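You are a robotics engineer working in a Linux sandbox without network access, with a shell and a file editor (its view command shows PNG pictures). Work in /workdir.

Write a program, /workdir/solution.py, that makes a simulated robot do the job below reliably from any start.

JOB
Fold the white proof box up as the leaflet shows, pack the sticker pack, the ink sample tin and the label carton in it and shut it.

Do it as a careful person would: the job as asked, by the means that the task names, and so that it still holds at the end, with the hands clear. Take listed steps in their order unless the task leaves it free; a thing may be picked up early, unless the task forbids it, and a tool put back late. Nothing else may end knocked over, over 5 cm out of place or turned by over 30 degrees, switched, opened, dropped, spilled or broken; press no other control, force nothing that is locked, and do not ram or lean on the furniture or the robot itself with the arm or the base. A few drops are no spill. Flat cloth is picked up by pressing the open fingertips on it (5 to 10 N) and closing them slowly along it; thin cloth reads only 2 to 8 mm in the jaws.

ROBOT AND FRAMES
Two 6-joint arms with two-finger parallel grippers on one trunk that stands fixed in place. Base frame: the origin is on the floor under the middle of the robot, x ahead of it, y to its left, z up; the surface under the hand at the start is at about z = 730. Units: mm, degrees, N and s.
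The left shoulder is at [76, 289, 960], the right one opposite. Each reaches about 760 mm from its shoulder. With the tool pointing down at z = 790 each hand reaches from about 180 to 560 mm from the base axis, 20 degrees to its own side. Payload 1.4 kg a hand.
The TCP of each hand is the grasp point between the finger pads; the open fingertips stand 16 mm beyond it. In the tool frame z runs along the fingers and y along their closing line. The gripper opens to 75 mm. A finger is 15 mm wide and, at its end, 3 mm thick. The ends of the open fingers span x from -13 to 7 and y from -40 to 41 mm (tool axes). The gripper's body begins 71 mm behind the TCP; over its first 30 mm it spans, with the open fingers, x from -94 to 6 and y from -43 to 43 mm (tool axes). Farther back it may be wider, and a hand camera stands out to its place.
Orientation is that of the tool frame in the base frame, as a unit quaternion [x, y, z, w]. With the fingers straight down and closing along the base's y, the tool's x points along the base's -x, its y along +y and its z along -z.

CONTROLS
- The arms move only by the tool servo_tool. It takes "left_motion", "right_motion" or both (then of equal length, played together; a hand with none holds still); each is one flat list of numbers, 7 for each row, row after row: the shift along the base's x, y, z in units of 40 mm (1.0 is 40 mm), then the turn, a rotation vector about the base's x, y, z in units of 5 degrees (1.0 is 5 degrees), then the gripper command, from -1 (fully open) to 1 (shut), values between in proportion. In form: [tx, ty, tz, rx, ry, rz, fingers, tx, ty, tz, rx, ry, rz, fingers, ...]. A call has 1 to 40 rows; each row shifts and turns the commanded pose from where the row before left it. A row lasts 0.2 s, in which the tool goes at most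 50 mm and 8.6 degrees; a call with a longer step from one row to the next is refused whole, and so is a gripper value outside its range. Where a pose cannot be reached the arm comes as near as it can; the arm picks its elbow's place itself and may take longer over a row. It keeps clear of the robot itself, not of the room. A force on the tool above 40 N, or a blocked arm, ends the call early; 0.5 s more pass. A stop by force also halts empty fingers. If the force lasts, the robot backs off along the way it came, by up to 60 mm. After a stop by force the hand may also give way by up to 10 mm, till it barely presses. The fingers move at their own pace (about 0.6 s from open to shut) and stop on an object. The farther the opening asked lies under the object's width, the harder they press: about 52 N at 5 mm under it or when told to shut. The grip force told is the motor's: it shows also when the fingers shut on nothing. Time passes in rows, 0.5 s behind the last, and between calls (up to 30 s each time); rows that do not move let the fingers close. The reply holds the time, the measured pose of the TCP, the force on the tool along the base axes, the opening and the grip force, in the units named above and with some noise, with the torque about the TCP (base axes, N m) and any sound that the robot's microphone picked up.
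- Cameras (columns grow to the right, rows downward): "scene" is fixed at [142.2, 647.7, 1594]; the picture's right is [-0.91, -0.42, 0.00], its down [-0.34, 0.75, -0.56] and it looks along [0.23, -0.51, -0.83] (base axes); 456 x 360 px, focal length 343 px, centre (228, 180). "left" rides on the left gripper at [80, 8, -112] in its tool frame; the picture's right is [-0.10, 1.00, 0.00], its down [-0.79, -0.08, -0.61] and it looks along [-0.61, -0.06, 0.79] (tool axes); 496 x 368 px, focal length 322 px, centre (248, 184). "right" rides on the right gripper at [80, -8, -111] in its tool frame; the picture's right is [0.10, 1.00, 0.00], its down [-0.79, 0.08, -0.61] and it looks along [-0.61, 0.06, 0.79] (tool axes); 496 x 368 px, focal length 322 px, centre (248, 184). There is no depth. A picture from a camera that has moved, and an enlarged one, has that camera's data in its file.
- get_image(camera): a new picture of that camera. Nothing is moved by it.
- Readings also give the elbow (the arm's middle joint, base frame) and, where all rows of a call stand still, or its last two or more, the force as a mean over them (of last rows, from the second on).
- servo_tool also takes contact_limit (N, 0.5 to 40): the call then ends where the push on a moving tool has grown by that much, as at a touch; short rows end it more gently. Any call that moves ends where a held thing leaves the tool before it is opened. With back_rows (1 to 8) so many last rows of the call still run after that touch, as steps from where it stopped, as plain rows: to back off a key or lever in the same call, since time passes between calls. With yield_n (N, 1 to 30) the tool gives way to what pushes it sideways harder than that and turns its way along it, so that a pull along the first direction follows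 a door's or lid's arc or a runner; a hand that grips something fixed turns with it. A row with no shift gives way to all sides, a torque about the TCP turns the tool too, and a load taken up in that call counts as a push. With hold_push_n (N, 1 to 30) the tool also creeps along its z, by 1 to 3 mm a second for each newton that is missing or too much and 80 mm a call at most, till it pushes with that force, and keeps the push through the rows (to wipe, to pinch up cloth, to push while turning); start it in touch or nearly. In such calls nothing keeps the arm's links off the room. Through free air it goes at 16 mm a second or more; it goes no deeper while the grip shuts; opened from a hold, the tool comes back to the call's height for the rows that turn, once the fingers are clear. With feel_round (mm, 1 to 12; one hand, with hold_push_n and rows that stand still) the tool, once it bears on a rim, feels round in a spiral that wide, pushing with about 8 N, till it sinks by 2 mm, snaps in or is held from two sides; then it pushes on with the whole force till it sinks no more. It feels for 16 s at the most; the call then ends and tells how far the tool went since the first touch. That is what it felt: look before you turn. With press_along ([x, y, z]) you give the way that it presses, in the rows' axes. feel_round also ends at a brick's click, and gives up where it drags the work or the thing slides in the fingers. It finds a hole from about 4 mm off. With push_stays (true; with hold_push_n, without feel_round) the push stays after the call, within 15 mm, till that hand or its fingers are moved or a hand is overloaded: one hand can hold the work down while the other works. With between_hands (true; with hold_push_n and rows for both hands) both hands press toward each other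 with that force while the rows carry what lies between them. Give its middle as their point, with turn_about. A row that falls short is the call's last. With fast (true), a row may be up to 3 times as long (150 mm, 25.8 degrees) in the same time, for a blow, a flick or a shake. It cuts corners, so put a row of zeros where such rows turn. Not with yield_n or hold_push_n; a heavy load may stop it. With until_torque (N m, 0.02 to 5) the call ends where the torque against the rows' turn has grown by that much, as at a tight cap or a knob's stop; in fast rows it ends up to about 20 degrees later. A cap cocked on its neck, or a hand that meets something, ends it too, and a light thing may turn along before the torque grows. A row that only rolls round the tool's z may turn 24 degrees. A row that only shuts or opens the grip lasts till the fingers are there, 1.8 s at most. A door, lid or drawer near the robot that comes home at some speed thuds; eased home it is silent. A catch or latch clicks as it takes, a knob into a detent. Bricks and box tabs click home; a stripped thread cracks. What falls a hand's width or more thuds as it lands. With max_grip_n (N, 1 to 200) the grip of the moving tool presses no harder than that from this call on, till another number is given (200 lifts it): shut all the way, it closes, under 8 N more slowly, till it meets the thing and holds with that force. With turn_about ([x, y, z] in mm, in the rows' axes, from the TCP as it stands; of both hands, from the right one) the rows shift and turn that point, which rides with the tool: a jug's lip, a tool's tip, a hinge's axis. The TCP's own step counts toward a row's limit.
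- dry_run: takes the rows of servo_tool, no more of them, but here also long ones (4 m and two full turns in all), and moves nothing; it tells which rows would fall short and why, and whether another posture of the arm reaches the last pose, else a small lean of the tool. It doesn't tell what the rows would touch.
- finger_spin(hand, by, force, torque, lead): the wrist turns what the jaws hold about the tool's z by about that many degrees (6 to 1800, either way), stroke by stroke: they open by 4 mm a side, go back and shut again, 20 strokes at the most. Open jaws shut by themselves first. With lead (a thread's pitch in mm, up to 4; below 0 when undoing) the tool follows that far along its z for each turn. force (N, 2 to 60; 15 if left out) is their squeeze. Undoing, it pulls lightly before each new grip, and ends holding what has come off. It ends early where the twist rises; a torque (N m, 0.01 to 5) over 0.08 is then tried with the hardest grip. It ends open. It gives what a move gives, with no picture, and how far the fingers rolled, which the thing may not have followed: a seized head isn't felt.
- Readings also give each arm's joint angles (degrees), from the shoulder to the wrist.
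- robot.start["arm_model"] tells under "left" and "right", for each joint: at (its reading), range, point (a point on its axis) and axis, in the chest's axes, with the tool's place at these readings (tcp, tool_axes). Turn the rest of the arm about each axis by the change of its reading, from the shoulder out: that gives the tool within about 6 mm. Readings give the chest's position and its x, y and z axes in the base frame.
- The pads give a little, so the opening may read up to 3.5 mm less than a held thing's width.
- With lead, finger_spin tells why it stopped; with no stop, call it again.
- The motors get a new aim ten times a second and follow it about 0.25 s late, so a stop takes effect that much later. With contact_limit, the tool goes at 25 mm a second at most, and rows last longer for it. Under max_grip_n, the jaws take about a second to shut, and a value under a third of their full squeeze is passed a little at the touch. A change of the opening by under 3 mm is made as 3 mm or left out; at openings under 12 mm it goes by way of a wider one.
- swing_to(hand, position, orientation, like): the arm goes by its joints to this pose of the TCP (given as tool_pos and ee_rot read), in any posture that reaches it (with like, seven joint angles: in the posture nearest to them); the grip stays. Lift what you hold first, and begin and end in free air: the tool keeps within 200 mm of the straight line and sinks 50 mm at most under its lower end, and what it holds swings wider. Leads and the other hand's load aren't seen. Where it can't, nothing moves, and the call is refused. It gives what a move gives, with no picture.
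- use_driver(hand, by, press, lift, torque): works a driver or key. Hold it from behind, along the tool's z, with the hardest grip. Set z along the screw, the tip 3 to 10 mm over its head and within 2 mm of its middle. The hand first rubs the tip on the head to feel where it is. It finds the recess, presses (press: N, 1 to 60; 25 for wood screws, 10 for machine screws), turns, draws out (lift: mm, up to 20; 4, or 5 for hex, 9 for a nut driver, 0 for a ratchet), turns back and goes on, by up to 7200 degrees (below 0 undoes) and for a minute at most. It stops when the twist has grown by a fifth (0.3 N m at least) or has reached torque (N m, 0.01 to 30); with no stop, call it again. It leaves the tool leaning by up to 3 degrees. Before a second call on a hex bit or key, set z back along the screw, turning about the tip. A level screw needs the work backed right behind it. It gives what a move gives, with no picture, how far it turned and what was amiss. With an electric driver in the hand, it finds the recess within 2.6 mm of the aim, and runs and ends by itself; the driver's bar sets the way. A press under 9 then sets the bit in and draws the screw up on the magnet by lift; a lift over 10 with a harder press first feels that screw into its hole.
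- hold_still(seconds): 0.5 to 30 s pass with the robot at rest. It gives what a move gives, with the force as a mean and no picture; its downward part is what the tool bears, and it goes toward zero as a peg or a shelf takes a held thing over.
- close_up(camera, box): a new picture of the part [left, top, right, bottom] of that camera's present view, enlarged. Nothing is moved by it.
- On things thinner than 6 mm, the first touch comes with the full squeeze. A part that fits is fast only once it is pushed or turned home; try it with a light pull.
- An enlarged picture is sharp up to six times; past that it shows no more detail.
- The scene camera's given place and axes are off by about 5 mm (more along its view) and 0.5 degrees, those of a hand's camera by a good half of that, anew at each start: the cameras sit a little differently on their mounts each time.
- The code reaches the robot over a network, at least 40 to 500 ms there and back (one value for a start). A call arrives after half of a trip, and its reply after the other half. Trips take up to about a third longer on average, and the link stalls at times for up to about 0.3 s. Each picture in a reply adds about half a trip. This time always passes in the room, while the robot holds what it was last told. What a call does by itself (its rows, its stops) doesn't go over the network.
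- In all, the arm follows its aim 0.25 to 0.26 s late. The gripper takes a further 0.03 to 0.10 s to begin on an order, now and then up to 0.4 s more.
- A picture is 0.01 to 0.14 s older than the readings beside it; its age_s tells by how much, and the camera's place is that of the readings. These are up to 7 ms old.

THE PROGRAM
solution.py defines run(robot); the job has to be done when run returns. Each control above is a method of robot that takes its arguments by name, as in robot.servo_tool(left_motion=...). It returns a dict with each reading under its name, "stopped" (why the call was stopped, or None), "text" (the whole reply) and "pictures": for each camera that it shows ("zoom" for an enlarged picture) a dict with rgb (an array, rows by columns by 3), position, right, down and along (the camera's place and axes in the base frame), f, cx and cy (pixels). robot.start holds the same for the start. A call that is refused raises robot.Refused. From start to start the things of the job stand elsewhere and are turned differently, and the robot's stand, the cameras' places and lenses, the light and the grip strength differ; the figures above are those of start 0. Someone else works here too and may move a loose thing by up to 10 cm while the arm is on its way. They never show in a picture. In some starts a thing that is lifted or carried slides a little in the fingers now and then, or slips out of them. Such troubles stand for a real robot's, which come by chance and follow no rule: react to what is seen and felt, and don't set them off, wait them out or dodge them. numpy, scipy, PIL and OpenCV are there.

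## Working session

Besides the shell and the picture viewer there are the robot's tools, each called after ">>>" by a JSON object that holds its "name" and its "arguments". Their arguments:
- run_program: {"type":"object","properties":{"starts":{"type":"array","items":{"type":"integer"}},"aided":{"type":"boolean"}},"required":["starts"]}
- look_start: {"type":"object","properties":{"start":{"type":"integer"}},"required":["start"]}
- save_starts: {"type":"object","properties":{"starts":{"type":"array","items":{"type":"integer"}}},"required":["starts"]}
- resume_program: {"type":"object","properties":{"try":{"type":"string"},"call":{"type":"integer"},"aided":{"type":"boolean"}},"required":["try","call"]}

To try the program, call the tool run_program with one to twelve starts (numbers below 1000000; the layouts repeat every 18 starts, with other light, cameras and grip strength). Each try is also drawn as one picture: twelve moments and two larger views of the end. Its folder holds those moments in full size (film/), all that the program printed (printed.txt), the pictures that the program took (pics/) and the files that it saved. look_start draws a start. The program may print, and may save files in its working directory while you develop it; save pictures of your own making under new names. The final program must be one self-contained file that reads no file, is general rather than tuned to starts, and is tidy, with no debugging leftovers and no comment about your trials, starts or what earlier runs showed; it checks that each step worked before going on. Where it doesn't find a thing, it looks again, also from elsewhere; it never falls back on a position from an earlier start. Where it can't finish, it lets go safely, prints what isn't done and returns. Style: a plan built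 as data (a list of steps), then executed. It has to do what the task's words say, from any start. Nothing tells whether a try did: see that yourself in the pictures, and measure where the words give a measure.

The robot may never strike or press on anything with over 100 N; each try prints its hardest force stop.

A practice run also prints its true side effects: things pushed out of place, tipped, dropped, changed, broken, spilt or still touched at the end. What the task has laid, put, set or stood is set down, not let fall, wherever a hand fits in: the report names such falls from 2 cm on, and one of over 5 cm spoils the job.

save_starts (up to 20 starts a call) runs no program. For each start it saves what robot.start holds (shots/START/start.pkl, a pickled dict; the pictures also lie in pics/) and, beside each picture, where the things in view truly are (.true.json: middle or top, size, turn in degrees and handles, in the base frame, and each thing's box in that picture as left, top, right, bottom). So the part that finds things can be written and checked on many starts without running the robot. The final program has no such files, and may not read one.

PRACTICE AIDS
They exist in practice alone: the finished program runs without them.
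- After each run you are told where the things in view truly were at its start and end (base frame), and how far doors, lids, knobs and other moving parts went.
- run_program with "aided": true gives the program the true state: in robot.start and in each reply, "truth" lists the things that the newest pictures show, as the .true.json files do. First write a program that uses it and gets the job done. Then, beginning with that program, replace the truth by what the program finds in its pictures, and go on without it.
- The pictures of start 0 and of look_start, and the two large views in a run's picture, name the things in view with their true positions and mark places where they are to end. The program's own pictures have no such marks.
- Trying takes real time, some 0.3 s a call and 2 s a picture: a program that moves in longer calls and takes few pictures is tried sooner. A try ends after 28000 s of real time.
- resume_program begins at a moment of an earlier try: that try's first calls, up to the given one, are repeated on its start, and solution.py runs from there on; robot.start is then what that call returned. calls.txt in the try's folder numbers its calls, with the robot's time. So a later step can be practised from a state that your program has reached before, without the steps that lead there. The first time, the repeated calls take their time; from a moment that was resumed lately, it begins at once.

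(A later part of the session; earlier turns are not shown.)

```bash
cd /workdir; cat src/5_hands.py src/6_eyes.py dev/harness.py dev/lib.py dev/mock.py dev/x_survey.py
```

```text
# ---------------------------------------------------------------- moving the hands

OPEN = 75
DOWN = np.diag([-1., 1, -1])
PARK = {'left': (290, 480, 900), 'right': (250, -430, 900)}
HULL = np.array([(-44, 0, -90, 62), (-44, 0, -135, 52), (-44, 0, -175, 48), (80, 0, -112, 34), (30, 0, -110, 30), (-20, 0, -40, 34)], float)
BLOCKS = np.array([[(-94, -43, -101), (6, 43, -71)], [(-80, -38, -200), (-8, 38, -101)],
                   [(0, -12, -125), (70, 12, -100)], [(62, -24, -140), (106, 24, -98)]], float)
CORNERS = np.array([c for low, high in BLOCKS for c in product(*zip(low, high))])


def fingers(tilt=0, lean=0, flip=1):
    """Tool axes in a crease's frame: fingers down, closing across the crease, leaned along it, then tilted inward."""
    return turn(Y, -tilt) @ turn(X, lean) @ np.array([flip * Y, flip * X, -Z]).T


def spheres(arm, q):
    """Balls that cover the arm and its hand."""
    T, P, _ = arm.chain.links(q)
    links = [(*(P[i] + f * (P[i + 1] - P[i])), 42) for i in (1, 2) for f in np.linspace(.2, 1, 5)]
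    return np.r_[np.c_[T(HULL[:, :3]), HULL[:, 3]], links]


def gap(A, B):
    return (np.linalg.norm(A[:, None, :3] - B[:, :3], axis=2) - A[:, None, 3] - B[:, 3]).min()


def trunk_gap(balls):
    outside = np.maximum(np.abs(balls[:, :3] - (46, 0, 857)) - (116, 432, 18), 0)
    return (np.linalg.norm(outside, axis=1) - balls[:, 3]).min()


def room(T, points):
    """How far the hand's body and camera keep from the table and from these points."""
    local = T.inv()(points)[:, None]
    outside = np.linalg.norm(np.maximum(np.maximum(BLOCKS[:, 0] - local, local - BLOCKS[:, 1]), 0), axis=2)
    return min(outside.min(initial=99), T(CORNERS)[:, 2].min() - TABLE)


def lowest(T):
    return T(np.r_[CORNERS, [tip(1, OPEN), tip(-1, OPEN)]])[:, 2].min() - TABLE


def flat(rows):
    return [float(x) for row in rows for x in row]


class Hands:
    """Both arms: playing motions, and choosing poses that they reach."""

    def __init__(self, robot):
        self.robot = robot
        self.left, self.right = self.arms = [Arm(robot.start, hand) for hand in ('left', 'right')]
        self.box, self.things, self.sounds = Box((420, 100, 0)), np.zeros((0, 3)), ''

    def other(self, arm):
        return self.left if arm is self.right else self.right

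    def read(self, reply):
        self.sounds += ''.join(re.findall('heard:.*', reply['text']))
        for arm in self.arms:
            arm.read(reply)
        return reply['text']

    def play(self, *parts, **options):
        """Runs (arm, ways) pairs together; tells whether they ran to their end."""
        aims = {arm: arm.command for arm, _ in parts}
        rows = {arm: arm.rows(ways) for arm, ways in parts}
        n = max(map(len, rows.values()))
        rows = {arm: r + [[0] * 6 + r[-1][6:]] * (n - len(r)) for arm, r in rows.items()}
        for i in range(0, n, 40):
            text = self.read(self.robot.servo_tool(**{arm.hand + '_motion': flat(r[i:i + 40]) for arm, r in rows.items()}, **options))
            short = re.search(r'out of reach.*?row (\d+)', text)
            if 'the commanded pose is now the measured one' in text:
                for arm in rows:
                    arm.resync()
                return False
            if short:
                for arm in rows:
                    arm.lose(aims[arm], rows[arm][:i + int(short[1])])
                return False
        return True

    def move(self, arm, *ways, **options):
        return self.play((arm, ways), **options)

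    def wait(self, seconds):
        self.read(self.robot.hold_still(seconds=seconds))

    def settle(self, arm, T, tolerance, tries=3):
        """Aims farther as long as the fingertips fall short of a tool frame."""
        for _ in range(tries):
            if arm.miss(T) < tolerance:
                break
            arm.insist()
            self.move(arm, Way(T, rows=1))

    def track(self, arm, T, width=None, tolerance=2.5, speed=10, **options):
        """Goes to a tool frame against a load that is not known."""
        self.move(arm, Way(T, width, speed=speed), **options)
        self.settle(arm, T, tolerance)

    def over(self, arm, T, height):
        """Tool frames from above the hand to above T, along which it passes at that height."""
        for extra in range(0, 121, 15):
            up = []
            for F in (arm.true(), T):
                rise = max(0, height + extra - lowest(F))
                up.append(next((U for f in (1, .75, .5) for U in [F.shifted(f * rise * Z)] if arm.solve(U)[1] > 0), F))
            q0, q1 = (arm.solve(U)[0] for U in up)
            between = [arm.true(q0 + f * (q1 - q0)) for f in np.linspace(0, 1, 8)[1:-1]]
            if min(map(lowest, between)) > height - 8:
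                break
        return up[0], *between, up[1]

    def anchor(self, arm):
        """Sets the robot's aim anew where a row that fell short has left it in doubt."""
        T = arm.told
        try:
            self.read(self.robot.swing_to(hand=arm.hand, position=flat([T.p]), orientation=flat([Rot.from_matrix(T.R).as_quat()])))
        except self.robot.Refused:
            return
        arm.resync()
        arm.command = T

    def travel(self, arm, T, width=None, height=0, tolerance=.8):
        """Up, over the box and down to a tool frame."""
        height = max(height, self.box.height() + 16)
        for _ in range(2):
            first, *_, last = self.over(arm, T, height)
            arm.extra[:] = 0
            if arm.lost:
                self.move(arm, Way(first, speed=30))
                self.anchor(arm)
            if self.move(arm, Way(first, speed=30), Way(last, width, speed=36, by_joints=True), Way(T)):
                return self.settle(arm, T, tolerance)
        raise Trouble(f'the {arm.hand} hand is held up on its way')

    def park(self, arm):
        T = Frame(PARK[arm.hand], DOWN)
        if arm.miss(T) > 40:
            self.travel(arm, T, tolerance=40)

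    def ease(self, arm, poses, points):
        """How comfortably an arm takes these tool frames: degrees from joint limits, or millimetres from things."""
        worst, beside = 12, spheres(self.other(arm), self.other(arm).q)
        for T in poses:
            q, margin = arm.solve(T)
            worst = min(worst, margin)
            if worst < -3:
                return worst - 20
            balls = spheres(arm, q)
            worst = min(worst, room(T, points) - 3, trunk_gap(balls) / 2, gap(balls, beside) / 2)
        return worst

    def passes(self, arm, poses):
        """Asks the robot whether it would go over to these tool frames and through them."""
        rows, last = [], arm.command
        for T in [*self.over(arm, poses[0], self.box.height() + 16), *poses]:
            T = arm.chain.links(arm.solve(T)[0])[0]
            rows.append([*(T.p - last.p) / 40, *rotvec(T.R @ last.R.T) / 5, 0])
            last = T
        try:
            return 'would fall short' not in self.robot.dry_run(**{arm.hand + '_motion': flat(rows)})['text']
        except self.robot.Refused:
            return False

    def choose(self, arm, options, poses, cost, but=()):
        """The option whose tool frames are taken most comfortably."""
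        points = np.r_[self.box.raised(but), self.things]
        rated = [(ease - cost(*option), option) for option in options for ease in [self.ease(arm, poses(*option), points)] if ease > .5]
        for _, option in sorted(rated, key=lambda r: -r[0])[:12]:
            if self.passes(arm, poses(*option)):
                return option
        raise OutOfReach(f'the {arm.hand} hand does not reach')
# ---------------------------------------------------------------- looking

SIGHT = unit(vec(0, -.2, 1))    # in a camera's axes: the part of its picture that the fingers leave free


def viewpoint(arm, target, distance, yaw, pitch=0, lean=0):
    """The tool frame from which the hand's camera looks at a target."""
    R = turn(Z, yaw) @ turn(Y, pitch) @ turn(X, lean) @ DOWN
    return Frame(target - R @ (distance * arm.mount.R @ SIGHT + arm.mount.p), R)


class Eyes(Hands):
    """Taking pictures, and what is learnt from them."""

    def shoot(self, arm):
        reply = self.robot.get_image(camera=arm.hand)
        return Picture(arm, reply['pictures'][arm.hand])

    def view(self, arm, T):
        self.travel(arm, T, 0, tolerance=99)
        self.wait(.5)
        return self.shoot(arm)

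    def peer(self, arm, target, distance, yaw=0):
        """A picture of a target, from as near to the wished distance and side as the arm comes."""
        def cost(far, turned, pitch, lean):
            return .05 * abs(far - distance) + .1 * (abs(turned - yaw) + abs(pitch - 10) + abs(lean))
        options = product((distance, .85 * distance), (yaw - 30, yaw, yaw + 30), range(-20, 41, 15), (-20, 0, 20))
        how = self.choose(arm, options, lambda *how: [viewpoint(arm, target, *how)], cost)
        return self.view(arm, viewpoint(arm, target, *how))

    def find_blank(self):
        pictures = [Picture(arm, self.robot.start['pictures'][arm.hand]) for arm in self.arms]
        places = [(self.left, (300, 300, 1000)), (self.right, (300, -200, 1000)), (self.left, (250, 150, 1040))]
        for picture in chain(pictures, (self.view(arm, Frame(place, turn(Y, 15) @ DOWN)) for arm, place in places)):
            fit = sight(self.box, picture, 250, 180, 10)
            if fit:
                self.box = fit.box
                return
        raise Trouble('the blank is not to be seen')

    def varied_views(self, arm, count=12):
        """Tool frames with the blank in view that differ as much as they can, none of them beyond it."""
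        poses, B = [], self.box.frame()
        for u, v, *how in np.random.default_rng(0).uniform((-40, -80, 230, -130, -25, -35), (40, 160, 400, 130, 40, 35), (900, 6)):
            T = viewpoint(arm, B((u, v, 0)), *how)
            corners = T(np.r_[CORNERS, [tip()]])
            if ((T.R @ arm.mount.R @ SIGHT)[2] < -.68 and lowest(T) > 90 and corners[:, 0].max() < B.p[0] + 130 and corners[:, 1].max() < 560
                    and self.ease(arm, [T], self.things) > 8):
                poses.append(T)
        q = np.array([arm.solve(T)[0] for T in poses] + [arm.q])
        apart, picked = np.linalg.norm((q[:, None] - q) * (1, 1, 1, 1, 1, .5), axis=2), [len(poses)]
        for _ in range(min(count, len(poses))):
            picked.append(apart[picked].min(0).argmax())
        last = picked.pop(0)
        while picked:
            last = picked.pop(apart[last, picked].argmin())
            yield poses[last]

    def learn_arms(self):
        """Learns each arm's errors from many views of the flat blank; returns the pictures."""
        pictures, sightings = [], []
        for arm in self.arms[::-1]:
            self.park(self.other(arm))
            for T in self.varied_views(arm):
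                if self.passes(arm, [T]):
                    pictures.append(self.view(arm, T))
                    sightings += filter(None, [sight(self.box, pictures[-1], 64, 10, 4)])
                    if len(sightings) % 4 == 1:
                        self.box = self.box.moved(calibrate(self.arms, self.box.pose, sightings))
            if sum(fit.pictures[0].arm is arm for fit in sightings) < 5:
                raise Trouble(f'the {arm.hand} camera does not see the blank')
        self.box = self.box.moved(calibrate(self.arms, self.box.pose, sightings))
        for picture in pictures:
            picture.camera = picture.arm.camera(picture.q)
        return pictures
"""development harness: logging, truth, checkpoints.  Loaded by a stub solution.py"""
import sys,os,pickle,traceback,importlib.util,time,inspect
import numpy as np
sys.path.insert(0,'/workdir/dev')
from an import boxpose
np.set_printoptions(precision=1,suppress=True,linewidth=200)
SHORT={'left side':'LS','right side':'RS','front wall':'FW','wall top':'WT','inner wall':'IW','back wall':'BW','lid':'LID','lid flap':'FL','left lid wing':'LW','right lid wing':'RW','left front ear':'LFE','right front ear':'RFE','left back ear':'LBE','right back ear':'RBE'}
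def load(path):
    spec=importlib.util.spec_from_file_location('prog',path); P=importlib.util.module_from_spec(spec); sys.modules['prog']=P; spec.loader.exec_module(P); return P
class Tap:
    """counts calls, records pictures and truth"""
    def __init__(s,r): s.r=r; s.n=0; s.start=r.start; s.Refused=r.Refused; s.rec=[]; s.truth={}; s.fresh=set(); s.t=0; s.job=None; s.log=open('log.txt','w'); s.take(r.start)
    def say(s,*a,v=0): print(('    ' if v else '')+' '.join(str(x) for x in a),file=s.log,flush=True)
    def take(s,r):
        if r.get('truth'):
            s.truth.update({t['name']:t for t in r['truth']}); s.fresh={t['name'] for t in r['truth']}
    def pose(s):
        if 'white proof box' not in s.fresh: return None
        o,y=boxpose([s.truth[k] for k in s.fresh]); return np.array([o[0],o[1],y])
    def angles(s): return {k:s.truth['white proof box '+k]['now'] for k in SHORT if 'white proof box '+k in s.fresh}
    def __getattr__(s,k):
        f=getattr(s.r,k)
        def g(**a):
            s.n+=1; r=f(**a); s.t=r.get('time',s.t)
            if k in('get_image','close_up'):
                s.take(r); j=s.job
                s.rec.append(dict(n=s.n,cam=a['camera'],pic=list(r['pictures'].values())[0],truth=r.get('truth'),q={x.hand:x.q.copy() for x in j.arms},err={x.hand:x.error.copy() for x in j.arms},pose=j.box.pose.copy(),angle=dict(j.box.angle)))
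            elif k=='dry_run':
                if 'would fall short' in r['text']: s.say('dry',r['text'][:170],v=1)
            else:
                ex=[l[:170] for l in r['text'].split('\n') if l and not l.startswith(('time','left_','right_','chest','left joints allow','right joints allow','stops so','head pan'))]
                if ex: s.say('  !!',s.n,caller(),*ex)
            return r
        return g
def caller():
    out=[]; f=sys._getframe(1)
    while f:
        if f.f_globals.get('__name__') in('prog',) or f.f_code.co_name=='go':
            if f.f_code.co_name not in('play','move','run','<genexpr>'): out.append(f.f_code.co_name)
        f=f.f_back
    return '<'.join(out[:2])
def instrument(P,tap):
    H=P.Hands; play=H.play; choose=H.choose
    def play2(j,*parts,**o):
        r=play(j,*parts,**o); B=j.box.frame().inv()
        for a,_ in parts:
            tap.say(tap.n,caller(),a.hand[0],B(a.true()(P.tip())),'miss',B.R@(a.true()(P.tip())-a.true(a.goal)(P.tip())),'w',a.opening,'F',np.round(B.R@a.force),v=1)
        return r
    def choose2(j,arm,options,poses,cost,but=()):
        options=list(options)
        try: o=choose(j,arm,options,poses,cost,but)
        except P.Trouble:
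            pts=np.r_[j.box.raised(but),j.things]; out=[]; beside=P.spheres(j.other(arm),j.other(arm).q)
            for o in options:
                M=[]
                for T in poses(*o):
                    q,m=arm.solve(T); S=P.spheres(arm,q); M.append([m,P.room(T,pts)-3,P.trunk_gap(S)/2,P.gap(S,beside)/2])
                M=np.array(M); out.append((M.min(),o,M.min(0),M.argmin(0)))
            for r in sorted(out,key=lambda r:-r[0])[:2]: tap.say('  why',caller(),np.array(r[1],float),'ik,room,trunk,other',r[2],r[3])
            raise
        tap.say('choose',caller(),arm.hand[0],np.array(o,float),'ease %.1f'%j.ease(arm,poses(*o),np.r_[j.box.raised(but),j.things]),v=1); return o
    H.play=play2; H.choose=choose2
    if hasattr(P.Eyes,'look'):
        look=P.Eyes.look
        def look2(j,*a,**k):
            old=dict(j.box.angle); n=len(tap.rec); r=look(j,*a,**k); tp=tap.pose(); ta=tap.angles()
            tap.rec[-1]['after']=(j.box.pose.copy(),dict(j.box.angle))
            tap.say(f'  {caller().split("<")[0]} p{n}-{len(tap.rec)-1} t{tap.t:.0f}',j.box.pose,'' if tp is None else f'e{j.box.pose-tp}','s%.2f'%r.share(),
                    *[f"{v}={j.box.angle[k]:.0f}"+(f"({ta[k]:.0f})" if k in ta else '') for k,v in SHORT.items() if abs(j.box.angle[k]-old[k])>3 or abs(j.box.angle[k]-ta.get(k,j.box.angle[k]))>4])
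            return r
        P.Eyes.look=look2
def mark(tap,note=''):
    j=tap.job; pickle.dump(({k:v for k,v in vars(j).items() if k!='robot'},tap.truth),open(f'state_{tap.n}.pkl','wb')); tap.say('==',tap.n,f't{tap.t:.0f}',note)
def drive(P,robot,go,resume=None,cls='Job'):
    tap=Tap(robot); instrument(P,tap); C=getattr(P,cls)
    if resume:
        j=C.__new__(C); d,tap.truth=pickle.load(open(f'/workdir/runs/{resume[0]}/state_{resume[1]}.pkl','rb')); vars(j).update(d); j.robot=tap; tap.n=resume[1]
    else:
        j=C(tap); pickle.dump({k:v for k,v in robot.start.items()},open('start.pkl','wb'))
    tap.job=j
    try: go(j,tap)
    except Exception: tap.say(traceback.format_exc()[-600:])
    finally: pickle.dump(tap.rec,open('rec.pkl','wb')); tap.say('end',tap.n,f't{tap.t:.0f}')
"""the source modules loaded into one namespace, plus drawing helpers"""
import glob,pickle,json,sys,time,os
for _f in sorted(glob.glob('/workdir/src/[0-9]*.py')): exec(compile(open(_f).read(),_f,'exec'))
from PIL import Image
np.set_printoptions(precision=1,suppress=True,linewidth=200)
def sheet(ims,cols,path='/tmp/m.png',scale=1):
    h=max(i.shape[0] for i in ims); w=max(i.shape[1] for i in ims)
    W=np.zeros((h*((len(ims)+cols-1)//cols),w*cols,3),np.uint8)
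    for k,i in enumerate(ims): W[(k//cols)*h:(k//cols)*h+i.shape[0],(k%cols)*w:(k%cols)*w+i.shape[1]]=i[...,:3]
    if scale!=1: W=cv2.resize(W,None,fx=scale,fy=scale,interpolation=cv2.INTER_AREA if scale<1 else cv2.INTER_CUBIC)
    Image.fromarray(W).save(path)
def overlay(box,p,cam=None,label='',k=1):
    old=p.camera
    if cam: p.camera=cam
    im=cv2.resize(np.ascontiguousarray(p.rgb),None,fx=k,fy=k,interpolation=cv2.INTER_CUBIC); P,T,pan,sg=marks(box,p); v=p.shows(P)
    if v.any():
        n,o,w=p.match(P[v],T[v],sg[v],2)
        for q,good in zip(p.pixels(P[v]),(w>.5)&(abs(o)<1.2)): cv2.circle(im,tuple(np.int32((q+.5)*k*16-8)),14,(0,200,0) if good else (255,0,0),-1,cv2.LINE_AA,4)
    cv2.putText(im,label,(4,im.shape[0]-8),0,.6,(255,255,0),2); p.camera=old
    return im
def true_pose(truth):
    import an; o,y=an.boxpose(truth); return vec(o[0],o[1],y)
def load_run(d,before=10**9):
    """arms and pictures of a recorded run, with the last calibration"""
    d=glob.glob(f'/workdir/runs/{d}*')[0]; s=d.split('start')[1]; rec=pickle.load(open(d+'/rec.pkl','rb'))
    st=pickle.load(open((glob.glob(d+'/start.pkl')+glob.glob(f'/workdir/runs/*_start{s}/start.pkl'))[0],'rb'))
    arms={h:Arm(st,h) for h in('left','right')}
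    for h in arms: arms[h].error=rec[-1]['err'][h]
    for x in rec:
        if x['cam'] in arms and x['n']<before:
            a=arms[x['cam']]; a.q=x['q'][x['cam']]; x['p']=Picture(a,x['pic'])
    return arms,rec,st
import sys,os,pickle,json,runpy; sys.path.insert(0,'/workdir/dev')
import numpy as np
s=int(sys.argv[1]); st=pickle.load(open(f'/workdir/shots/{s}/start.pkl','rb'))
th={}
for c in ['scene','left','right']:
    for t in json.load(open(f'/workdir/shots/{s}/pics/000_{c}.true.json'))['things']: th[t['name']]=t
st['truth']=list(th.values())
os.makedirs('/tmp/mock',exist_ok=True); os.chdir('/tmp/mock')
G=runpy.run_path('/workdir/solution.py'); P=G['P']
import harness
class M:
    start=st
    class Refused(Exception): pass
    def servo_tool(s,**k):
        out=dict(stopped=None,text='',time=0)
        for a in TAP[0].job.arms:
            h=a.hand
            for r in np.reshape(k.get(h+'_motion',[]),(-1,7)): assert np.linalg.norm(r[:3])*40<=50 and np.linalg.norm(r[3:6])*5<=8.6 and abs(r[6])<=1,r
            q=a.goal; T=a.chain.links(q)[0]
            out.update({h+'_tool_pos':T.p,h+'_ee_rot':P.Rot.from_matrix(T.R).as_quat(),h+'_joint angles':np.insert(q,2,0),h+'_contact_force':[0,0,0],h+'_gripper_width':a.width,h+'_wrist_torque':[0,0,0],h+'_gripper_force':0})
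        return out
    def get_image(s,camera): return dict(pictures={camera:st['pictures'][camera]},truth=[])
    def swing_to(s,**k): return s.servo_tool()
    def dry_run(s,**k): return dict(text='',stopped=None)
    def hold_still(s,seconds): return s.servo_tool()
TAP=[]; _i=harness.Tap.__init__
def init(t,r): _i(t,r); TAP.append(t)
harness.Tap.__init__=init
G['run'](M()); print(''.join(l for l in open('log.txt') if not l.startswith('    ') or len(sys.argv)>2 or 'File' in l)[-3000:])
def run(robot): drive(P,robot,go,cls='Eyes')
def go(j,tap):
    j.find_blank(); tap.say('blank',j.box.pose,tap.pose())
    j.park(j.left)
    for x,y in ((350,-80),(540,-80),(580,-330),(380,-330)): j.peer(j.right,vec(x,y,TABLE),420)
    j.learn_arms(); tap.say('blank',j.box.pose,tap.pose())
    for a in j.arms: tap.say(a.hand,a.error)
    mark(tap)
```

```bash
cd /workdir; sed -n 1,250p dev/ops.py
```

```text
from core import *
from itertools import product

OPEN = 75
LID = ['lid', 'lid flap', 'left lid wing', 'right lid wing']
HULL = np.array([(-44, 0, -90, 62), (-44, 0, -135, 52), (-44, 0, -175, 48), (80, 0, -112, 34), (30, 0, -110, 30), (-20, 0, -40, 34)], float)
BLOCKS = np.array([[(-94, -43, -101), (6, 43, -71)], [(-80, -38, -200), (-8, 38, -101)], [(0, -12, -125), (70, 12, -100)], [(62, -24, -140), (106, 24, -98)]], float)
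CORNERS = np.array([c for low, high in BLOCKS for c in product(*zip(low, high))])
PARK = {'left': (290, 480, 900), 'right': (250, -480, 900)}


def fingers(tilt=0, lean=0, flip=1):
    """Tool axes in a crease's frame: fingers down, closing across the crease, leaned along it, then tilted inward."""
    return turn(Y, -tilt) @ turn(X, lean) @ np.array([flip * Y, flip * X, -Z]).T


def spheres(arm, q):
    T, P, _ = arm.chain.links(q)
    links = [(*(P[i] + f * (P[i + 1] - P[i])), 42) for i in (1, 2) for f in np.linspace(.2, 1, 5)]
    return np.r_[np.c_[T(HULL[:, :3]), HULL[:, 3]], links]


def trunk_gap(S):
    d = np.maximum(np.abs(S[:, :3] - (46, 0, 857)) - (116, 432, 18), 0)
    return (np.linalg.norm(d, axis=1) - S[:, 3]).min()


def room(T, points):
    """How far the hand's body and camera keep from the table and from these points."""
    local = T.inv()(points)[:, None]
    outside = np.linalg.norm(np.maximum(np.maximum(BLOCKS[:, 0] - local, local - BLOCKS[:, 1]), 0), axis=2)
    return min(outside.min(initial=99), T(CORNERS)[:, 2].min() - TABLE)


def lowest(T):
    return T(np.r_[CORNERS, [tip(1, OPEN), tip(-1, OPEN)]])[:, 2].min() - TABLE


def gap(A, B):
    return (np.linalg.norm(A[:, None, :3] - B[:, :3], axis=2) - A[:, None, 3] - B[:, 3]).min()


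class Job:
    def other(self, arm):
        return self.arms['left' if arm.hand == 'right' else 'right']

    def play(self, *parts, **options):
        """Runs (arm, ways) pairs together; returns the last reply."""
        rows = {arm.hand: arm.rows(ways) for arm, ways in parts}
        n = max(map(len, rows.values()))
        rows = {h: r + [[0] * 6 + r[-1][6:]] * (n - len(r)) for h, r in rows.items()}
        for i in range(0, n, 40):
            reply = self.robot.servo_tool(**{h + '_motion': [float(x) for row in r[i:i + 40] for x in row] for h, r in rows.items()}, **options)
            self.read(reply)
            if 'the commanded pose is now the measured one' in reply['text']:
                for arm, _ in parts:
                    arm.resync()
                return reply
        return reply

    def read(self, reply):
        self.heard(reply)
        for arm in self.arms.values():
            arm.read(reply)

    def move(self, arm, *ways, **options):
        return self.play((arm, ways), **options)

    def wait(self, seconds):
        while seconds > 0:
            self.read(self.robot.hold_still(seconds=min(seconds, 30)))
            seconds -= 30

    def settle(self, arm, T, tolerance=.8, tries=3):
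        for _ in range(tries):
            if np.linalg.norm(arm.true()(tip()) - T(tip())) < tolerance:
                break
            arm.insist()
            self.move(arm, Way(T, rows=1))

    def track(self, arm, T, width=None, tolerance=2.5, tries=3, **options):
        """Goes to a tool frame against a load that is not known, by aiming farther as long as the tool falls short."""
        self.move(arm, Way(T, width, speed=10), **options)
        for _ in range(tries):
            if np.linalg.norm(arm.true()(tip()) - T(tip())) < tolerance:
                break
            arm.insist()
            self.move(arm, Way(T, rows=1), **options)

    def over(self, arm, T, height):
        """Two raised tool frames, above where the hand is and above T, between which it passes at that height."""
        ends = arm.true(), T
        for extra in range(0, 121, 15):
            up = []
            for F in ends:
                rise = max(0, height + extra - lowest(F))
                up.append(next((U for f in (1, .75, .5) for U in [Frame(F.p + f * rise * Z, F.R)] if arm.solve(U)[1] > 0), F))
            q0, q1 = (arm.solve(U)[0] for U in up)
            between = [arm.true(q0 + f * (q1 - q0)) for f in np.linspace(0, 1, 8)[1:-1]]
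            if min(map(lowest, between)) > height - 8:
                break
        return up[0], *between, up[1]

    def travel(self, arm, T, width=None, height=68, tolerance=.8):
        """Up, over and down to a tool frame."""
        first, *_, last = self.over(arm, T, height)
        arm.extra[:] = 0
        self.move(arm, Way(first, speed=30), Way(last, width, speed=36, by_joints=True), Way(T))
        self.settle(arm, T, tolerance)

    def park(self, arm):
        self.travel(arm, Frame(PARK[arm.hand], np.diag([-1., 1, -1])), tolerance=20)

    def ease(self, arm, poses, points):
        """How comfortably an arm takes these tool frames: degrees from joint limits, or millimetres from things."""
        worst, beside = 12, spheres(self.other(arm), self.other(arm).q)
        for T in poses:
            q, margin = arm.solve(T)
            worst = min(worst, margin)
            if worst < -3:
                return worst - 20
            S = spheres(arm, q)
            worst = min(worst, room(T, points) - 3, trunk_gap(S) / 2, gap(S, beside) / 2)
        return worst

    def passes(self, arm, poses):
        """Asks the robot whether it would go over to these tool frames and through them."""
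        rows, last = [], arm.command
        for T in [*self.over(arm, poses[0], 68), *poses]:
            T = arm.chain.links(arm.solve(T)[0])[0]
            rows += [*(T.p - last.p) / 40, *rotvec(T.R @ last.R.T) / 5, 0]
            last = T
        text = self.robot.dry_run(**{arm.hand + '_motion': [float(x) for x in rows]})['text']
        self.note('dry', text[:150])
        return 'would fall short' not in text

    def choose(self, options, poses, cost, but=()):
        """The option (arm first) whose tool frames are taken most comfortably."""
        points = np.r_[self.box.raised(but), self.things()]
        rated = [(e - cost(*o), e, o) for o in options for e in [self.ease(o[0], poses(*o), points)]]
        for _, e, o in sorted((r for r in rated if r[1] > .5), key=lambda r: -r[0])[:12]:
            if self.passes(o[0], poses(*o)):
                self.note('choose', round(e, 1), o[0].hand, o[1:])
                return o
        raise Trouble('out of reach')

    def slide_box(self, arm, pose, at=(0, 0)):
        """Presses on the blank with the open fingertips and slides it to a place."""
        old, new = self.box.frame(), planar(*pose)

        def grips(arm, yaw, lean):
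            return [F * placed(turn(Z, yaw) @ fingers(0, lean), vec(*at, 3 + 5 * abs(np.sin(np.radians(lean))))) for F in (old, new)]
        T0, T1 = grips(*self.choose(product([arm], range(0, 360, 30), (-30, -15, 0, 15, 30)), grips, lambda a, y, l: .2 * abs(l)))
        down = [(tip(), -14 * Z)]
        drag = [(tip(), -14 * Z + 6 * (T1.p - T0.p) / (10 + np.linalg.norm(T1.p - T0.p)))]
        self.travel(arm, Frame(T0.p + 20 * Z, T0.R), OPEN, tolerance=3)
        self.move(arm, Way(T0, speed=10), Way(T0, push=down), Way(T0, push=drag), Way(T1, push=drag, speed=12), Way(T1, push=drag, rows=3))
        self.st(arm, new, 'slid')
        T = arm.true()
        self.move(arm, Way(T, push=down, rows=2), Way(T, rows=1), Way(Frame(T.p + 45 * Z, T.R)))
        self.look(arm.hand, note='slid')

    def stroke(self, arm, name, places, top, seconds=10):
        """One finger holds the blank down inside a crease while the other closes on the panel and carries it round."""
        C, length, now = self.box.crease(name), HINGES[name][3], max(0, self.box.angle[name])
        foot = -min(OPEN - 8 - length * cos(now), length + 4)
        level = -2 if now < 12 else 1

        def lifting(most):
            """Angle, opening and tilt while the panel's edge stays at one spot of the finger."""
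            path, skew = [], np.angle(length * cis(now) - foot, True) - level
            for angle in np.arange(now, min(top, 126), 2):
                edge = length * cis(angle) - foot
                tilt = np.angle(edge, True) - skew
                path += [(angle, abs(edge) * cos(skew), tilt)] * int(tilt < most)
            return [path[int(i)] for i in np.linspace(0, len(path) - 1, 8)]

        def laying():
            """The same while the fingertip bears on the panel's outer face."""
            path = []
            for angle in np.linspace(now, top, 9):
                spot = (.68 * length - 2j) * cis(angle) - foot
                tilt = np.angle(spot, True)
                path.append((angle, max(abs(spot), length * cos(angle - tilt) - foot * cos(tilt)), tilt))
            return path
        steep = now >= 62
        flat = now < 12
        paths = {0: laying()} if steep else {most: lifting(most) for most in (46, 41, 36)}
        grip, press = (12, 20) if flat else (9, 20)

        def pose(along, flip, w, tilt, z=2):
            return C * placed(fingers(tilt, 0, flip), vec(foot, along, z), tip(-flip, w))

        def cost(arm, along, flip, most):
            lead = arm.load(arm.solve(pose(along, flip, length, 25))[0], vec(0, 0, -20, 0, 0, 0))[1]
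            return .02 * abs(along) + .05 * lead - .8 * most
        _, *o, most = self.choose(product([arm], places, (1, -1), paths),
                                  lambda a, c, f, m: [pose(c, f, OPEN, level, 60), *(pose(c, f, *p[1:]) for p in paths[m][::-3])], cost, but=[name])
        path, flip = paths[most], o[1]

        def way(w, tilt, ask, edge=0., pull=0, **k):
            """The inner finger presses down; the outer one presses down too, or lifts."""
            return Way(pose(*o, w, tilt), ask, [(tip(-flip, w), -(press + max(edge, 0)) * Z), (tip(flip, w), edge * Z - pull * C.R[:, 0])], **k)
        seat = -3 * flat
        self.travel(arm, pose(*o, OPEN, level, 14 + length * sin(now)), OPEN, tolerance=1.5)
        self.move(arm, Way(pose(*o, OPEN, level, 4), speed=12), way(OPEN, level, OPEN, seat))
        if steep:
            self.move(arm, way(OPEN, .6 * path[0][2], OPEN), *[way(w, t, w, min(0, 6 * cos(a)), rows=2) for a, w, t in path], max_grip_n=45)
        else:
            w = path[0][1]
            self.move(arm, *[way(w, level, length - 14, seat, 2 * flat, rows=3)] * 2, max_grip_n=grip)
            self.st(arm, C, f'pinch {w:.0f}', tip(-flip, arm.opening))
            shift = np.clip(arm.opening - w, -8, 8)
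            self.move(arm, *[way(w + shift, t, min(path[-1][1], length) - 14, 4 * cos(a), 2 * flat, rows=2) for a, w, t in path[1:]], max_grip_n=grip)
        self.st(arm, C, f'top {np.array(path[-1])}', tip(-flip, arm.opening))
        self.wait(seconds if steep else 3)
        self.look(arm.hand, note='top')
        w = arm.opening
        self.move(arm, way(min(w + 25, OPEN), path[-1][2], min(w + 25, OPEN), rows=3), way(OPEN, 4, OPEN, speed=24), Way(pose(*o, OPEN, 4, 4)),
                  Way(pose(*o, OPEN, 4, 16 + length)), max_grip_n=45)
        self.look(arm.hand, note='done')

    def ratchet(self, arm, name, places, top, press=16):
        """One finger holds the blank down inside the crease, the other bites the panel's edge, and the hand tips over."""
        C, length, now = self.box.crease(name), HINGES[name][3], max(0, self.box.angle[name])
        first, last = (length * cis(a) + 8 for a in (now, top))
        w, tilt = first.real, np.angle(last / first, True)

        def pose(along, flip, w, tilt, z=2):
            return C * placed(fingers(tilt, 0, flip), vec(-8, along, z), tip(-flip, w))

        def cost(arm, along, flip, most):
            lead = arm.load(arm.solve(pose(along, flip, length, 25))[0], vec(0, 0, -20, 0, 0, 0))[1]
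            return .02 * abs(along) + .05 * lead - .8 * most
        _, *o, most = self.choose(product([arm], places, (1, -1), {min(tilt, t) for t in (52, 46, 40)}),
                                  lambda a, c, f, m: [pose(c, f, w + 8, 0, 60), *(pose(c, f, w, t) for t in (0, m / 2, m))], cost, but=[name])
        flip = o[1]

        def way(w, tilt, ask, down, edge, pull, **k):
            return Way(pose(*o, w, tilt), ask, [(tip(-flip, w), -down * Z), (tip(flip, w), edge * Z - pull * C.R[:, 0])], **k)
        self.travel(arm, pose(*o, w + 9, -3, 14 + length * sin(now)), w + 9, tolerance=1.2)
        self.move(arm, Way(pose(*o, w + 9, -3, 4), speed=12), way(w + 9, -3, w + 9, press - 2, -6, 0))
        self.move(arm, *[way(w, -3, w - 22, press - 2, -6, 3, rows=3)] * 2, max_grip_n=14)
        self.st(arm, C, f'pinch {w:.0f}', tip(-flip, arm.opening))
        held = np.clip(arm.opening, w - 8, w + 4)
        self.move(arm, *[way(held, t, w - 22, press + d, e, p, rows=2) for t, d, e, p in ((3, 2, 2, 4), (9, 1, 3, 4), (18, 0, 4, 3))], max_grip_n=14)
        self.st(arm, C, 'mid', tip(-flip, arm.opening))
        self.move(arm, *[way(held - .1 * (t - 18), t, w - 22, press - 1, 4, 2, rows=2) for t in np.linspace(18, most, 5)[1:]], max_grip_n=12)
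        self.st(arm, C, f'top {most:.0f}', tip(-flip, arm.opening))
        self.wait(6)
```

```bash
cd /workdir; sed -n 250,476p dev/ops.py
```

```text
        self.wait(6)
        self.look(arm.hand, note='top')
        w = min(arm.opening + 25, OPEN)
        self.move(arm, way(w, most, w, press, 0, 0, rows=3), way(w, 4, w, press, 0, 0, speed=24), Way(pose(*o, w, 4, 4)), Way(pose(*o, w, 4, 16 + length)), max_grip_n=45)
        self.look(arm.hand, note='done')

    def fold(self, arm, name, places, rest):
        for _ in range(8):
            now = self.box.angle[name]
            if now > rest - 4:
                return
            if now < 46:
                self.ratchet(arm, name, places, rest / .59)
            else:
                self.roll(arm, name, places, rest / .59)

    def hold(self, arm, at, away, force=16):
        """Presses the blank down with the open fingertips, the hand leaning away from the work."""
        B = self.box.frame()

        def pose(arm, yaw, lean, z=2):
            return B * placed(turn(Z, yaw) @ fingers(0, lean), vec(*at, z + 5 * abs(np.sin(np.radians(lean)))))

        def cost(arm, yaw, lean):
            T = B.inv() * pose(arm, yaw, lean)
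            return -.25 * (T(CORNERS)[:, :2] @ unit(vec(*away))).min()
        o = self.choose(product([arm], range(0, 360, 15), range(-40, 41, 10)), lambda *o: [pose(*o, 70), pose(*o)], cost)
        self.travel(arm, pose(*o, 15), 0, tolerance=3)
        self.move(arm, Way(pose(*o, 3), speed=10), Way(pose(*o), push=[(tip(), -force * Z)]))

    def let_go(self, arm):
        T = arm.true(arm.goal)
        self.move(arm, Way(T, rows=2), Way(Frame(T.p + 60 * Z, T.R)))

    def roll_ear(self, arm, name, top=143, seconds=15):
        """Takes an upright ear by its faces and turns it round its crease."""
        side, at, out, _ = HINGES[name]
        s, start = np.sign(at[0]), self.box.angle[name]

        def pose(arm, flip, lean, wall, angle, up=0):
            R = np.array([np.cross(flip * Z, -s * X), flip * Z, -s * X]).T @ turn(Y, lean)
            return self.box.bent({side: wall, name: angle}).panel(name) * placed(R, vec(s * (116 + up), at[1] + 36 * out[1], MID))
        o = self.choose(product([arm], (1, -1), range(-20, 21, 10), (78, 83, 87)),
                        lambda *o: [pose(*o, start, 50), *[pose(*o, a) for a in np.linspace(start, top, 4)], pose(*o, 80, 50)],
                        lambda a, f, l, w: .2 * abs(l) + .3 * abs(w - 83))
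        self.travel(arm, pose(*o, start, 36), 30, tolerance=2)
        self.move(arm, Way(pose(*o, start), speed=15))
        self.move(arm, Way(None, 0, rows=4), max_grip_n=24)
        self.st(arm, self.box.frame(), 'ear')
        self.move(arm, *[Way(pose(*o, a), rows=1) for a in np.linspace(start, top, 21)[1:]])
        self.wait(seconds)
        self.st(arm, self.box.frame(), 'ear top')
        self.look(arm.hand, note='top')
        self.move(arm, *[Way(pose(*o, a), rows=1) for a in np.linspace(top, 78, 10)[1:]], Way(None, 24, rows=3), Way(pose(*o, 78, 50)))
        self.look(arm.hand, note='done')

    def roll_front(self, arm, holder):
        """Lifts the front wall with one finger, then folds the inner wall over the ears and squeezes its tabs home."""
        C = self.box.crease('front wall')
        edge = C.inv()(self.box.panel('inner wall')((0, -189.4, 0)))[0]

        def pose(lean, flip, s, z, w, tilt):
            lean *= np.clip((70 - s) / 70, 0, 1)
            return C * placed(fingers(tilt, lean, flip), vec(s, -35, z + 5 * abs(np.sin(np.radians(lean)))), tip(-flip, w))
        # the inner fingertip's way out from the crease and up, the opening and the tilt
        under = [(edge + 14, 4, 0, -30), (edge - 8, 5, 0, -30), (edge - 12, 22, 0, -32), (72, 41, 0, -35), (56, 56, 0, -38),
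                 (39, 68, 0, -40), (20, 76, 0, -40), (0, 80, 0, -35), (-14, 78, 0, -30)]
        over = [(-22, 68, 0, -25), (-25, 56, 50, -20), (-25, 45, 50, -15), (-22, 34, 40, -10), (-17, 26, 24, -5), (-9, 20, 8, 0)]
        o = self.choose(product([arm], (20, 30), (1, -1)), lambda a, *o: [pose(*o, *p) for p in (under[0], under[5], over[0], over[3], over[5])] , lambda a, l, f: .3 * abs(l - 25))[1:]
        self.travel(arm, pose(*o, *under[0]), 0, tolerance=1.5)
        for p in under[1:] + over:
            self.track(arm, pose(*o, *p), p[2], max_grip_n=200)
            self.st(arm, C, f'{p[0]:.0f} {p[1]:.0f} w{p[2]:.0f}', tip(-o[1], arm.opening))
            if p in over: self.look(arm.hand)
        self.move(arm, Way(None, 0, rows=4))
        self.st(arm, C, 'squeezed'); self.look(arm.hand)
        self.let_go(holder)
        self.mark()

    def press_top(self, arm):
        C = self.box.crease('front wall')

        def pose(arm, yaw, lean, tilt, z):
            return C * placed(turn(Y, -tilt) @ turn(X, lean) @ turn(Z, yaw) @ fingers(), vec(-4, 60, z))
        o = self.choose(product([arm], (60, 90, 120, 240, 270, 300), (-20, -10, 0, 10), (0, 10, 20)), lambda *o: [pose(*o, 70), pose(*o, 52)], lambda a, y, l, t: .2 * (abs(l) + t))
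        self.travel(arm, pose(*o, 66), 0)
        self.move(arm, Way(pose(*o, 55), speed=8))
        for force in (8, 16, 24, 30, 35):
            self.move(arm, Way(pose(*o, 53), push=[(tip(), -force * Z)]))
            self.wait(3)
            self.st(arm, C, f'press {force}')
            self.look('right')
        self.wait(15)
        self.look(arm.hand)
        self.mark()
        self.let_go(arm)
        self.look(arm.hand)


    def roll(self, arm, name, places, top=148, seconds=12):
        """Takes a standing panel by its faces and bends it over."""
        C, now = self.box.crease(name), self.box.angle[name]
        start, end = max(now, 75), min(88, .59 * top + 8)

        def pose(along, flip, angle, r=10):
            return C * placed(fingers(angle - 90, 0, flip), vec(r * cos(angle), along, MID + r * sin(angle)))
        _, *o, top = self.choose(product([arm], places, (1, -1), top - np.arange(0, 21, 4)),
                                 lambda a, c, f, t: [pose(c, f, start, 60), *(pose(c, f, b) for b in np.linspace(start, t, 3))], lambda a, c, f, t: .02 * abs(c) - t, but=[name])
        w = 26 + 2 * HINGES[name][3] * sin(start - now)
        self.travel(arm, pose(*o, start, 55), w, tolerance=1.5)
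        self.move(arm, Way(pose(*o, start, 10 + w / 2 * cos(start)), speed=15), Way(pose(*o, start), 0, rows=6), max_grip_n=45)
        self.st(arm, C, 'shut')
        self.move(arm, *[Way(pose(*o, a), push=[(tip(), -(3 + 7 * f) * Z)], twist=-.6 * f * C.R[:, 1], rows=1) for f in np.linspace(0, 1, 16) for a in [start + f * (top - start)]])
        self.st(arm, C, f'rolled {np.degrees(np.arcsin(arm.true().R[:, 2] @ C.R[:, 0])):.0f}')
        self.wait(seconds)
        self.look(arm.hand, note='top')
        self.move(arm, *[Way(pose(*o, a), rows=1) for a in np.linspace(top, end, 10)], Way(None, 30, rows=3), Way(pose(*o, end, 60)))
        self.look(arm.hand, note='done')

    def lid_pose(self, yaw, v, z, lean, u=0, point=tip()):
        """Closed fingertips at a place over the box's middle line, the hand leaning toward the back."""
        return self.box.frame() * placed(turn(X, -lean) @ turn(Z, yaw) @ fingers(), vec(u, v, z), point)

    def on_lid(self, wall, lid, a, off=0):
        """How far back and how high a spot of the lid's outside is, a given way from its crease."""
        end = 86.5 + MID * 1j + 49.9 * cis(wall)
        spot = end + (a - (MID + off) * 1j) * cis(wall + lid * (a > 0))
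        return spot.real, spot.imag

    def hold_floor(self, arm, force=22):
        def pose(arm, yaw, lean, z=2):
            return self.lid_pose(yaw, -15, z, lean)
        o = self.choose(product([arm], (90, 270), (-20, -25)), lambda *o: [pose(*o, 70), pose(*o)], lambda a, y, l: .5 * l)
        self.travel(arm, pose(*o, 20), 0, tolerance=3)
        self.move(arm, Way(pose(*o, 4), speed=10), Way(pose(*o), push=[(tip(), -force * Z)]))

    def lift_lid(self, arm, top=45):
        flap = self.box.angle['lid flap']

        def pose(arm, flip, wall, up=0):
            R = np.array([np.cross(flip * Z, -Y), flip * Z, -Y]).T
            return self.box.bent({'back wall': .55 * wall, 'lid': .55 * wall, 'lid flap': flap + 4 * (wall > 5)}).panel('lid flap') * placed(R, vec(0, 299.5 + 10 + up, MID))
        o = self.choose(product([arm], (1, -1)), lambda *o: [pose(*o, 0, 40), pose(*o, 0), pose(*o, top / 2), pose(*o, top)], lambda a, f: 0)
        self.travel(arm, pose(*o, 0, 40), 30, tolerance=2)
        self.move(arm, Way(pose(*o, 0), speed=15), Way(None, 0, rows=5), max_grip_n=16)
        self.move(arm, *[Way(pose(*o, b), rows=1) for b in np.linspace(0, top, 14)])
        self.st(arm, self.box.frame(), 'lift'); self.look()
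        self.wait(10)
        self.move(arm, *[Way(pose(*o, b), rows=1) for b in np.linspace(top, .6 * top, 4)], Way(None, 36, rows=4), Way(pose(*o, .5 * top, 45)))
        self.look(note='lifted')

    def raise_lid(self, arm):
        def pose(arm, yaw, lean, *spot):
            return self.lid_pose(yaw, *self.on_lid(*spot), lean)
        wall, lid = self.box.angle['back wall'], self.box.angle['lid']
        path = [(wall, lid, 185, 20), (wall, lid, 146, 12), *[(.9 * a, 1.1 * a, 146) for a in np.linspace((wall + lid) / 2 + 2, 55, 10)]]
        o = self.choose(product([arm], (90, 270), (35, 40, 45)), lambda *o: [pose(*o, *p) for p in path[::2]], lambda a, y, l: .2 * abs(l - 40), but=LID)
        self.travel(arm, pose(*o, *path[0]), 0, height=130, tolerance=3)
        self.move(arm, *[Way(pose(*o, *p), speed=20) for p in path[1:]])
        self.st(arm, self.box.frame(), 'up'); self.look()
        self.wait(10)
        self.move(arm, *[Way(pose(*o, *p), speed=20) for p in path[:4:-1]], Way(pose(*o, 18, 22, 146, 20)))
        self.look(note='half')
        wall, lid = self.box.angle['back wall'], self.box.angle['lid']

        def low(arm, yaw, lean, wall, a, off=0):
            return self.lid_pose(yaw, *self.on_lid(wall, lid, a, off), lean - .2 * (wall - 25))
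        o = self.choose(product([arm], (90, 270), (45, 50, 55, 60, 65)), lambda *o: [low(*o, wall, 100, 40), low(*o, wall, 6), low(*o, 90, -6)], lambda a, y, l: -3 * l, but=LID)
        self.move(arm, Way(low(*o, wall, 100, 40), by_joints=True), Way(low(*o, wall, 30, 14)), Way(low(*o, wall, 6, 2), speed=10))
        self.st(arm, self.box.frame(), 'under'); self.look()
        for angle in np.linspace(wall, 90, 7)[1:]:
            self.track(arm, low(*o, angle, 6 - .2 * (angle - wall)))
            self.st(arm, self.box.frame(), f'{angle:.0f}'); self.look()
        self.wait(12)
        arm.extra[:] = 0
        self.move(arm, Way(low(*o, 50, 0, 25)), Way(low(*o, 50, 100, 60)))
        self.look(note='raised')

    def shut_lid(self, arm, horn):
        B = self.box.frame()
        wall, lid = self.box.angle['back wall'], self.box.angle['lid']

        def pose(arm, yaw, lean, wall, lid, off=0):
            return self.lid_pose(yaw, *self.on_lid(wall, lid, 25, off), lean - .3 * (wall + lid - 70))

        def front(horn, yaw, lean, v, z):
            return self.lid_pose(yaw, v, z, lean)

        def bear(lid, force):
            return Way(pose(*o, 90, lid), push=[(tip(), -force * (Z + .15 * B.R[:, 1]))])
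        h = self.choose(product([horn], (90, 270), (-50, -55)), lambda *h: [front(*h, -80, 90), front(*h, -80, 53), front(*h[:2], -22, -74, 58)], lambda a, y, l: .2 * abs(l + 55))
        self.travel(horn, front(*h, -80, 64), 0, tolerance=1.5)
        self.move(horn, Way(front(*h, -80, 55), speed=8), Way(front(*h, -80, 55), push=[(tip(), -12 * Z)]))
        self.st(horn, B, 'on top')
        path = [*np.linspace((wall, lid), (91, lid + 22), 4), *[(91, a) for a in np.linspace(lid + 22, 70, 3)[1:]]]
        o = self.choose(product([arm], (90, 270), (45, 50, 55)), lambda *o: [pose(*o, wall, lid, 40), *(pose(*o, *p) for p in path[::2])], lambda a, y, l: .2 * abs(l - 50), but=LID)
        self.travel(arm, pose(*o, wall, lid, 60), 0, height=60, tolerance=3)
        self.move(arm, Way(pose(*o, wall, lid, 8)))
        for w, a in path[1:]:
            self.move(arm, Way(pose(*o, w, a), push=[(tip(), -min(2, (w - wall) / 20) * B.R[:, 1] - 5 * max(0, -cos(w + a)) * Z)], rows=5))
            self.st(arm, B, f'{w:.0f} {a:.0f} {np.array(self.on_lid(w, a, 25))}'); self.look()
        self.move(arm, bear(70, 10))
        self.st(arm, B, 'bear'); self.look()
        self.mark()
        self.move(horn, Way(front(*h, -80, 55), rows=3), Way(front(*h, -80, 59)))
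        self.st(horn, B, 'light'); self.look()
        for lean, v in ((-42, -78), (-32, -76), (-22, -74)):
            self.move(horn, Way(front(*h[:2], lean, v, 59), speed=12))
            self.st(horn, B, f'{lean}'); self.look()
        for force in (14, 18):
            self.move(arm, bear(80, force))
            self.st(arm, B, f'bear {force}'); self.look()
        self.move(horn, Way(front(*h[:2], -30, -105, 64)))
        self.look()
        self.mark()

    def press_lid(self, arm):
        def pose(arm, yaw, lean, z):
            return self.lid_pose(yaw, -55, z, lean)
        o = self.choose(product([arm], (0, 90, 180, 270), (-10, -20, -30)), lambda *o: [pose(*o, 110), pose(*o, 53)], lambda a, y, l: .2 * abs(l), but=LID)
        self.travel(arm, pose(*o, 100), 0, height=100, tolerance=3)
        for z in (75, 62, 53):
            self.move(arm, Way(pose(*o, z), speed=8))
            self.st(arm, self.box.frame(), f'{z}'); self.look()
        for force in (8, 14):
            self.move(arm, Way(pose(*o, 53), push=[(tip(), -force * Z)]))
            self.st(arm, self.box.frame(), f'{force} N'); self.look()
```

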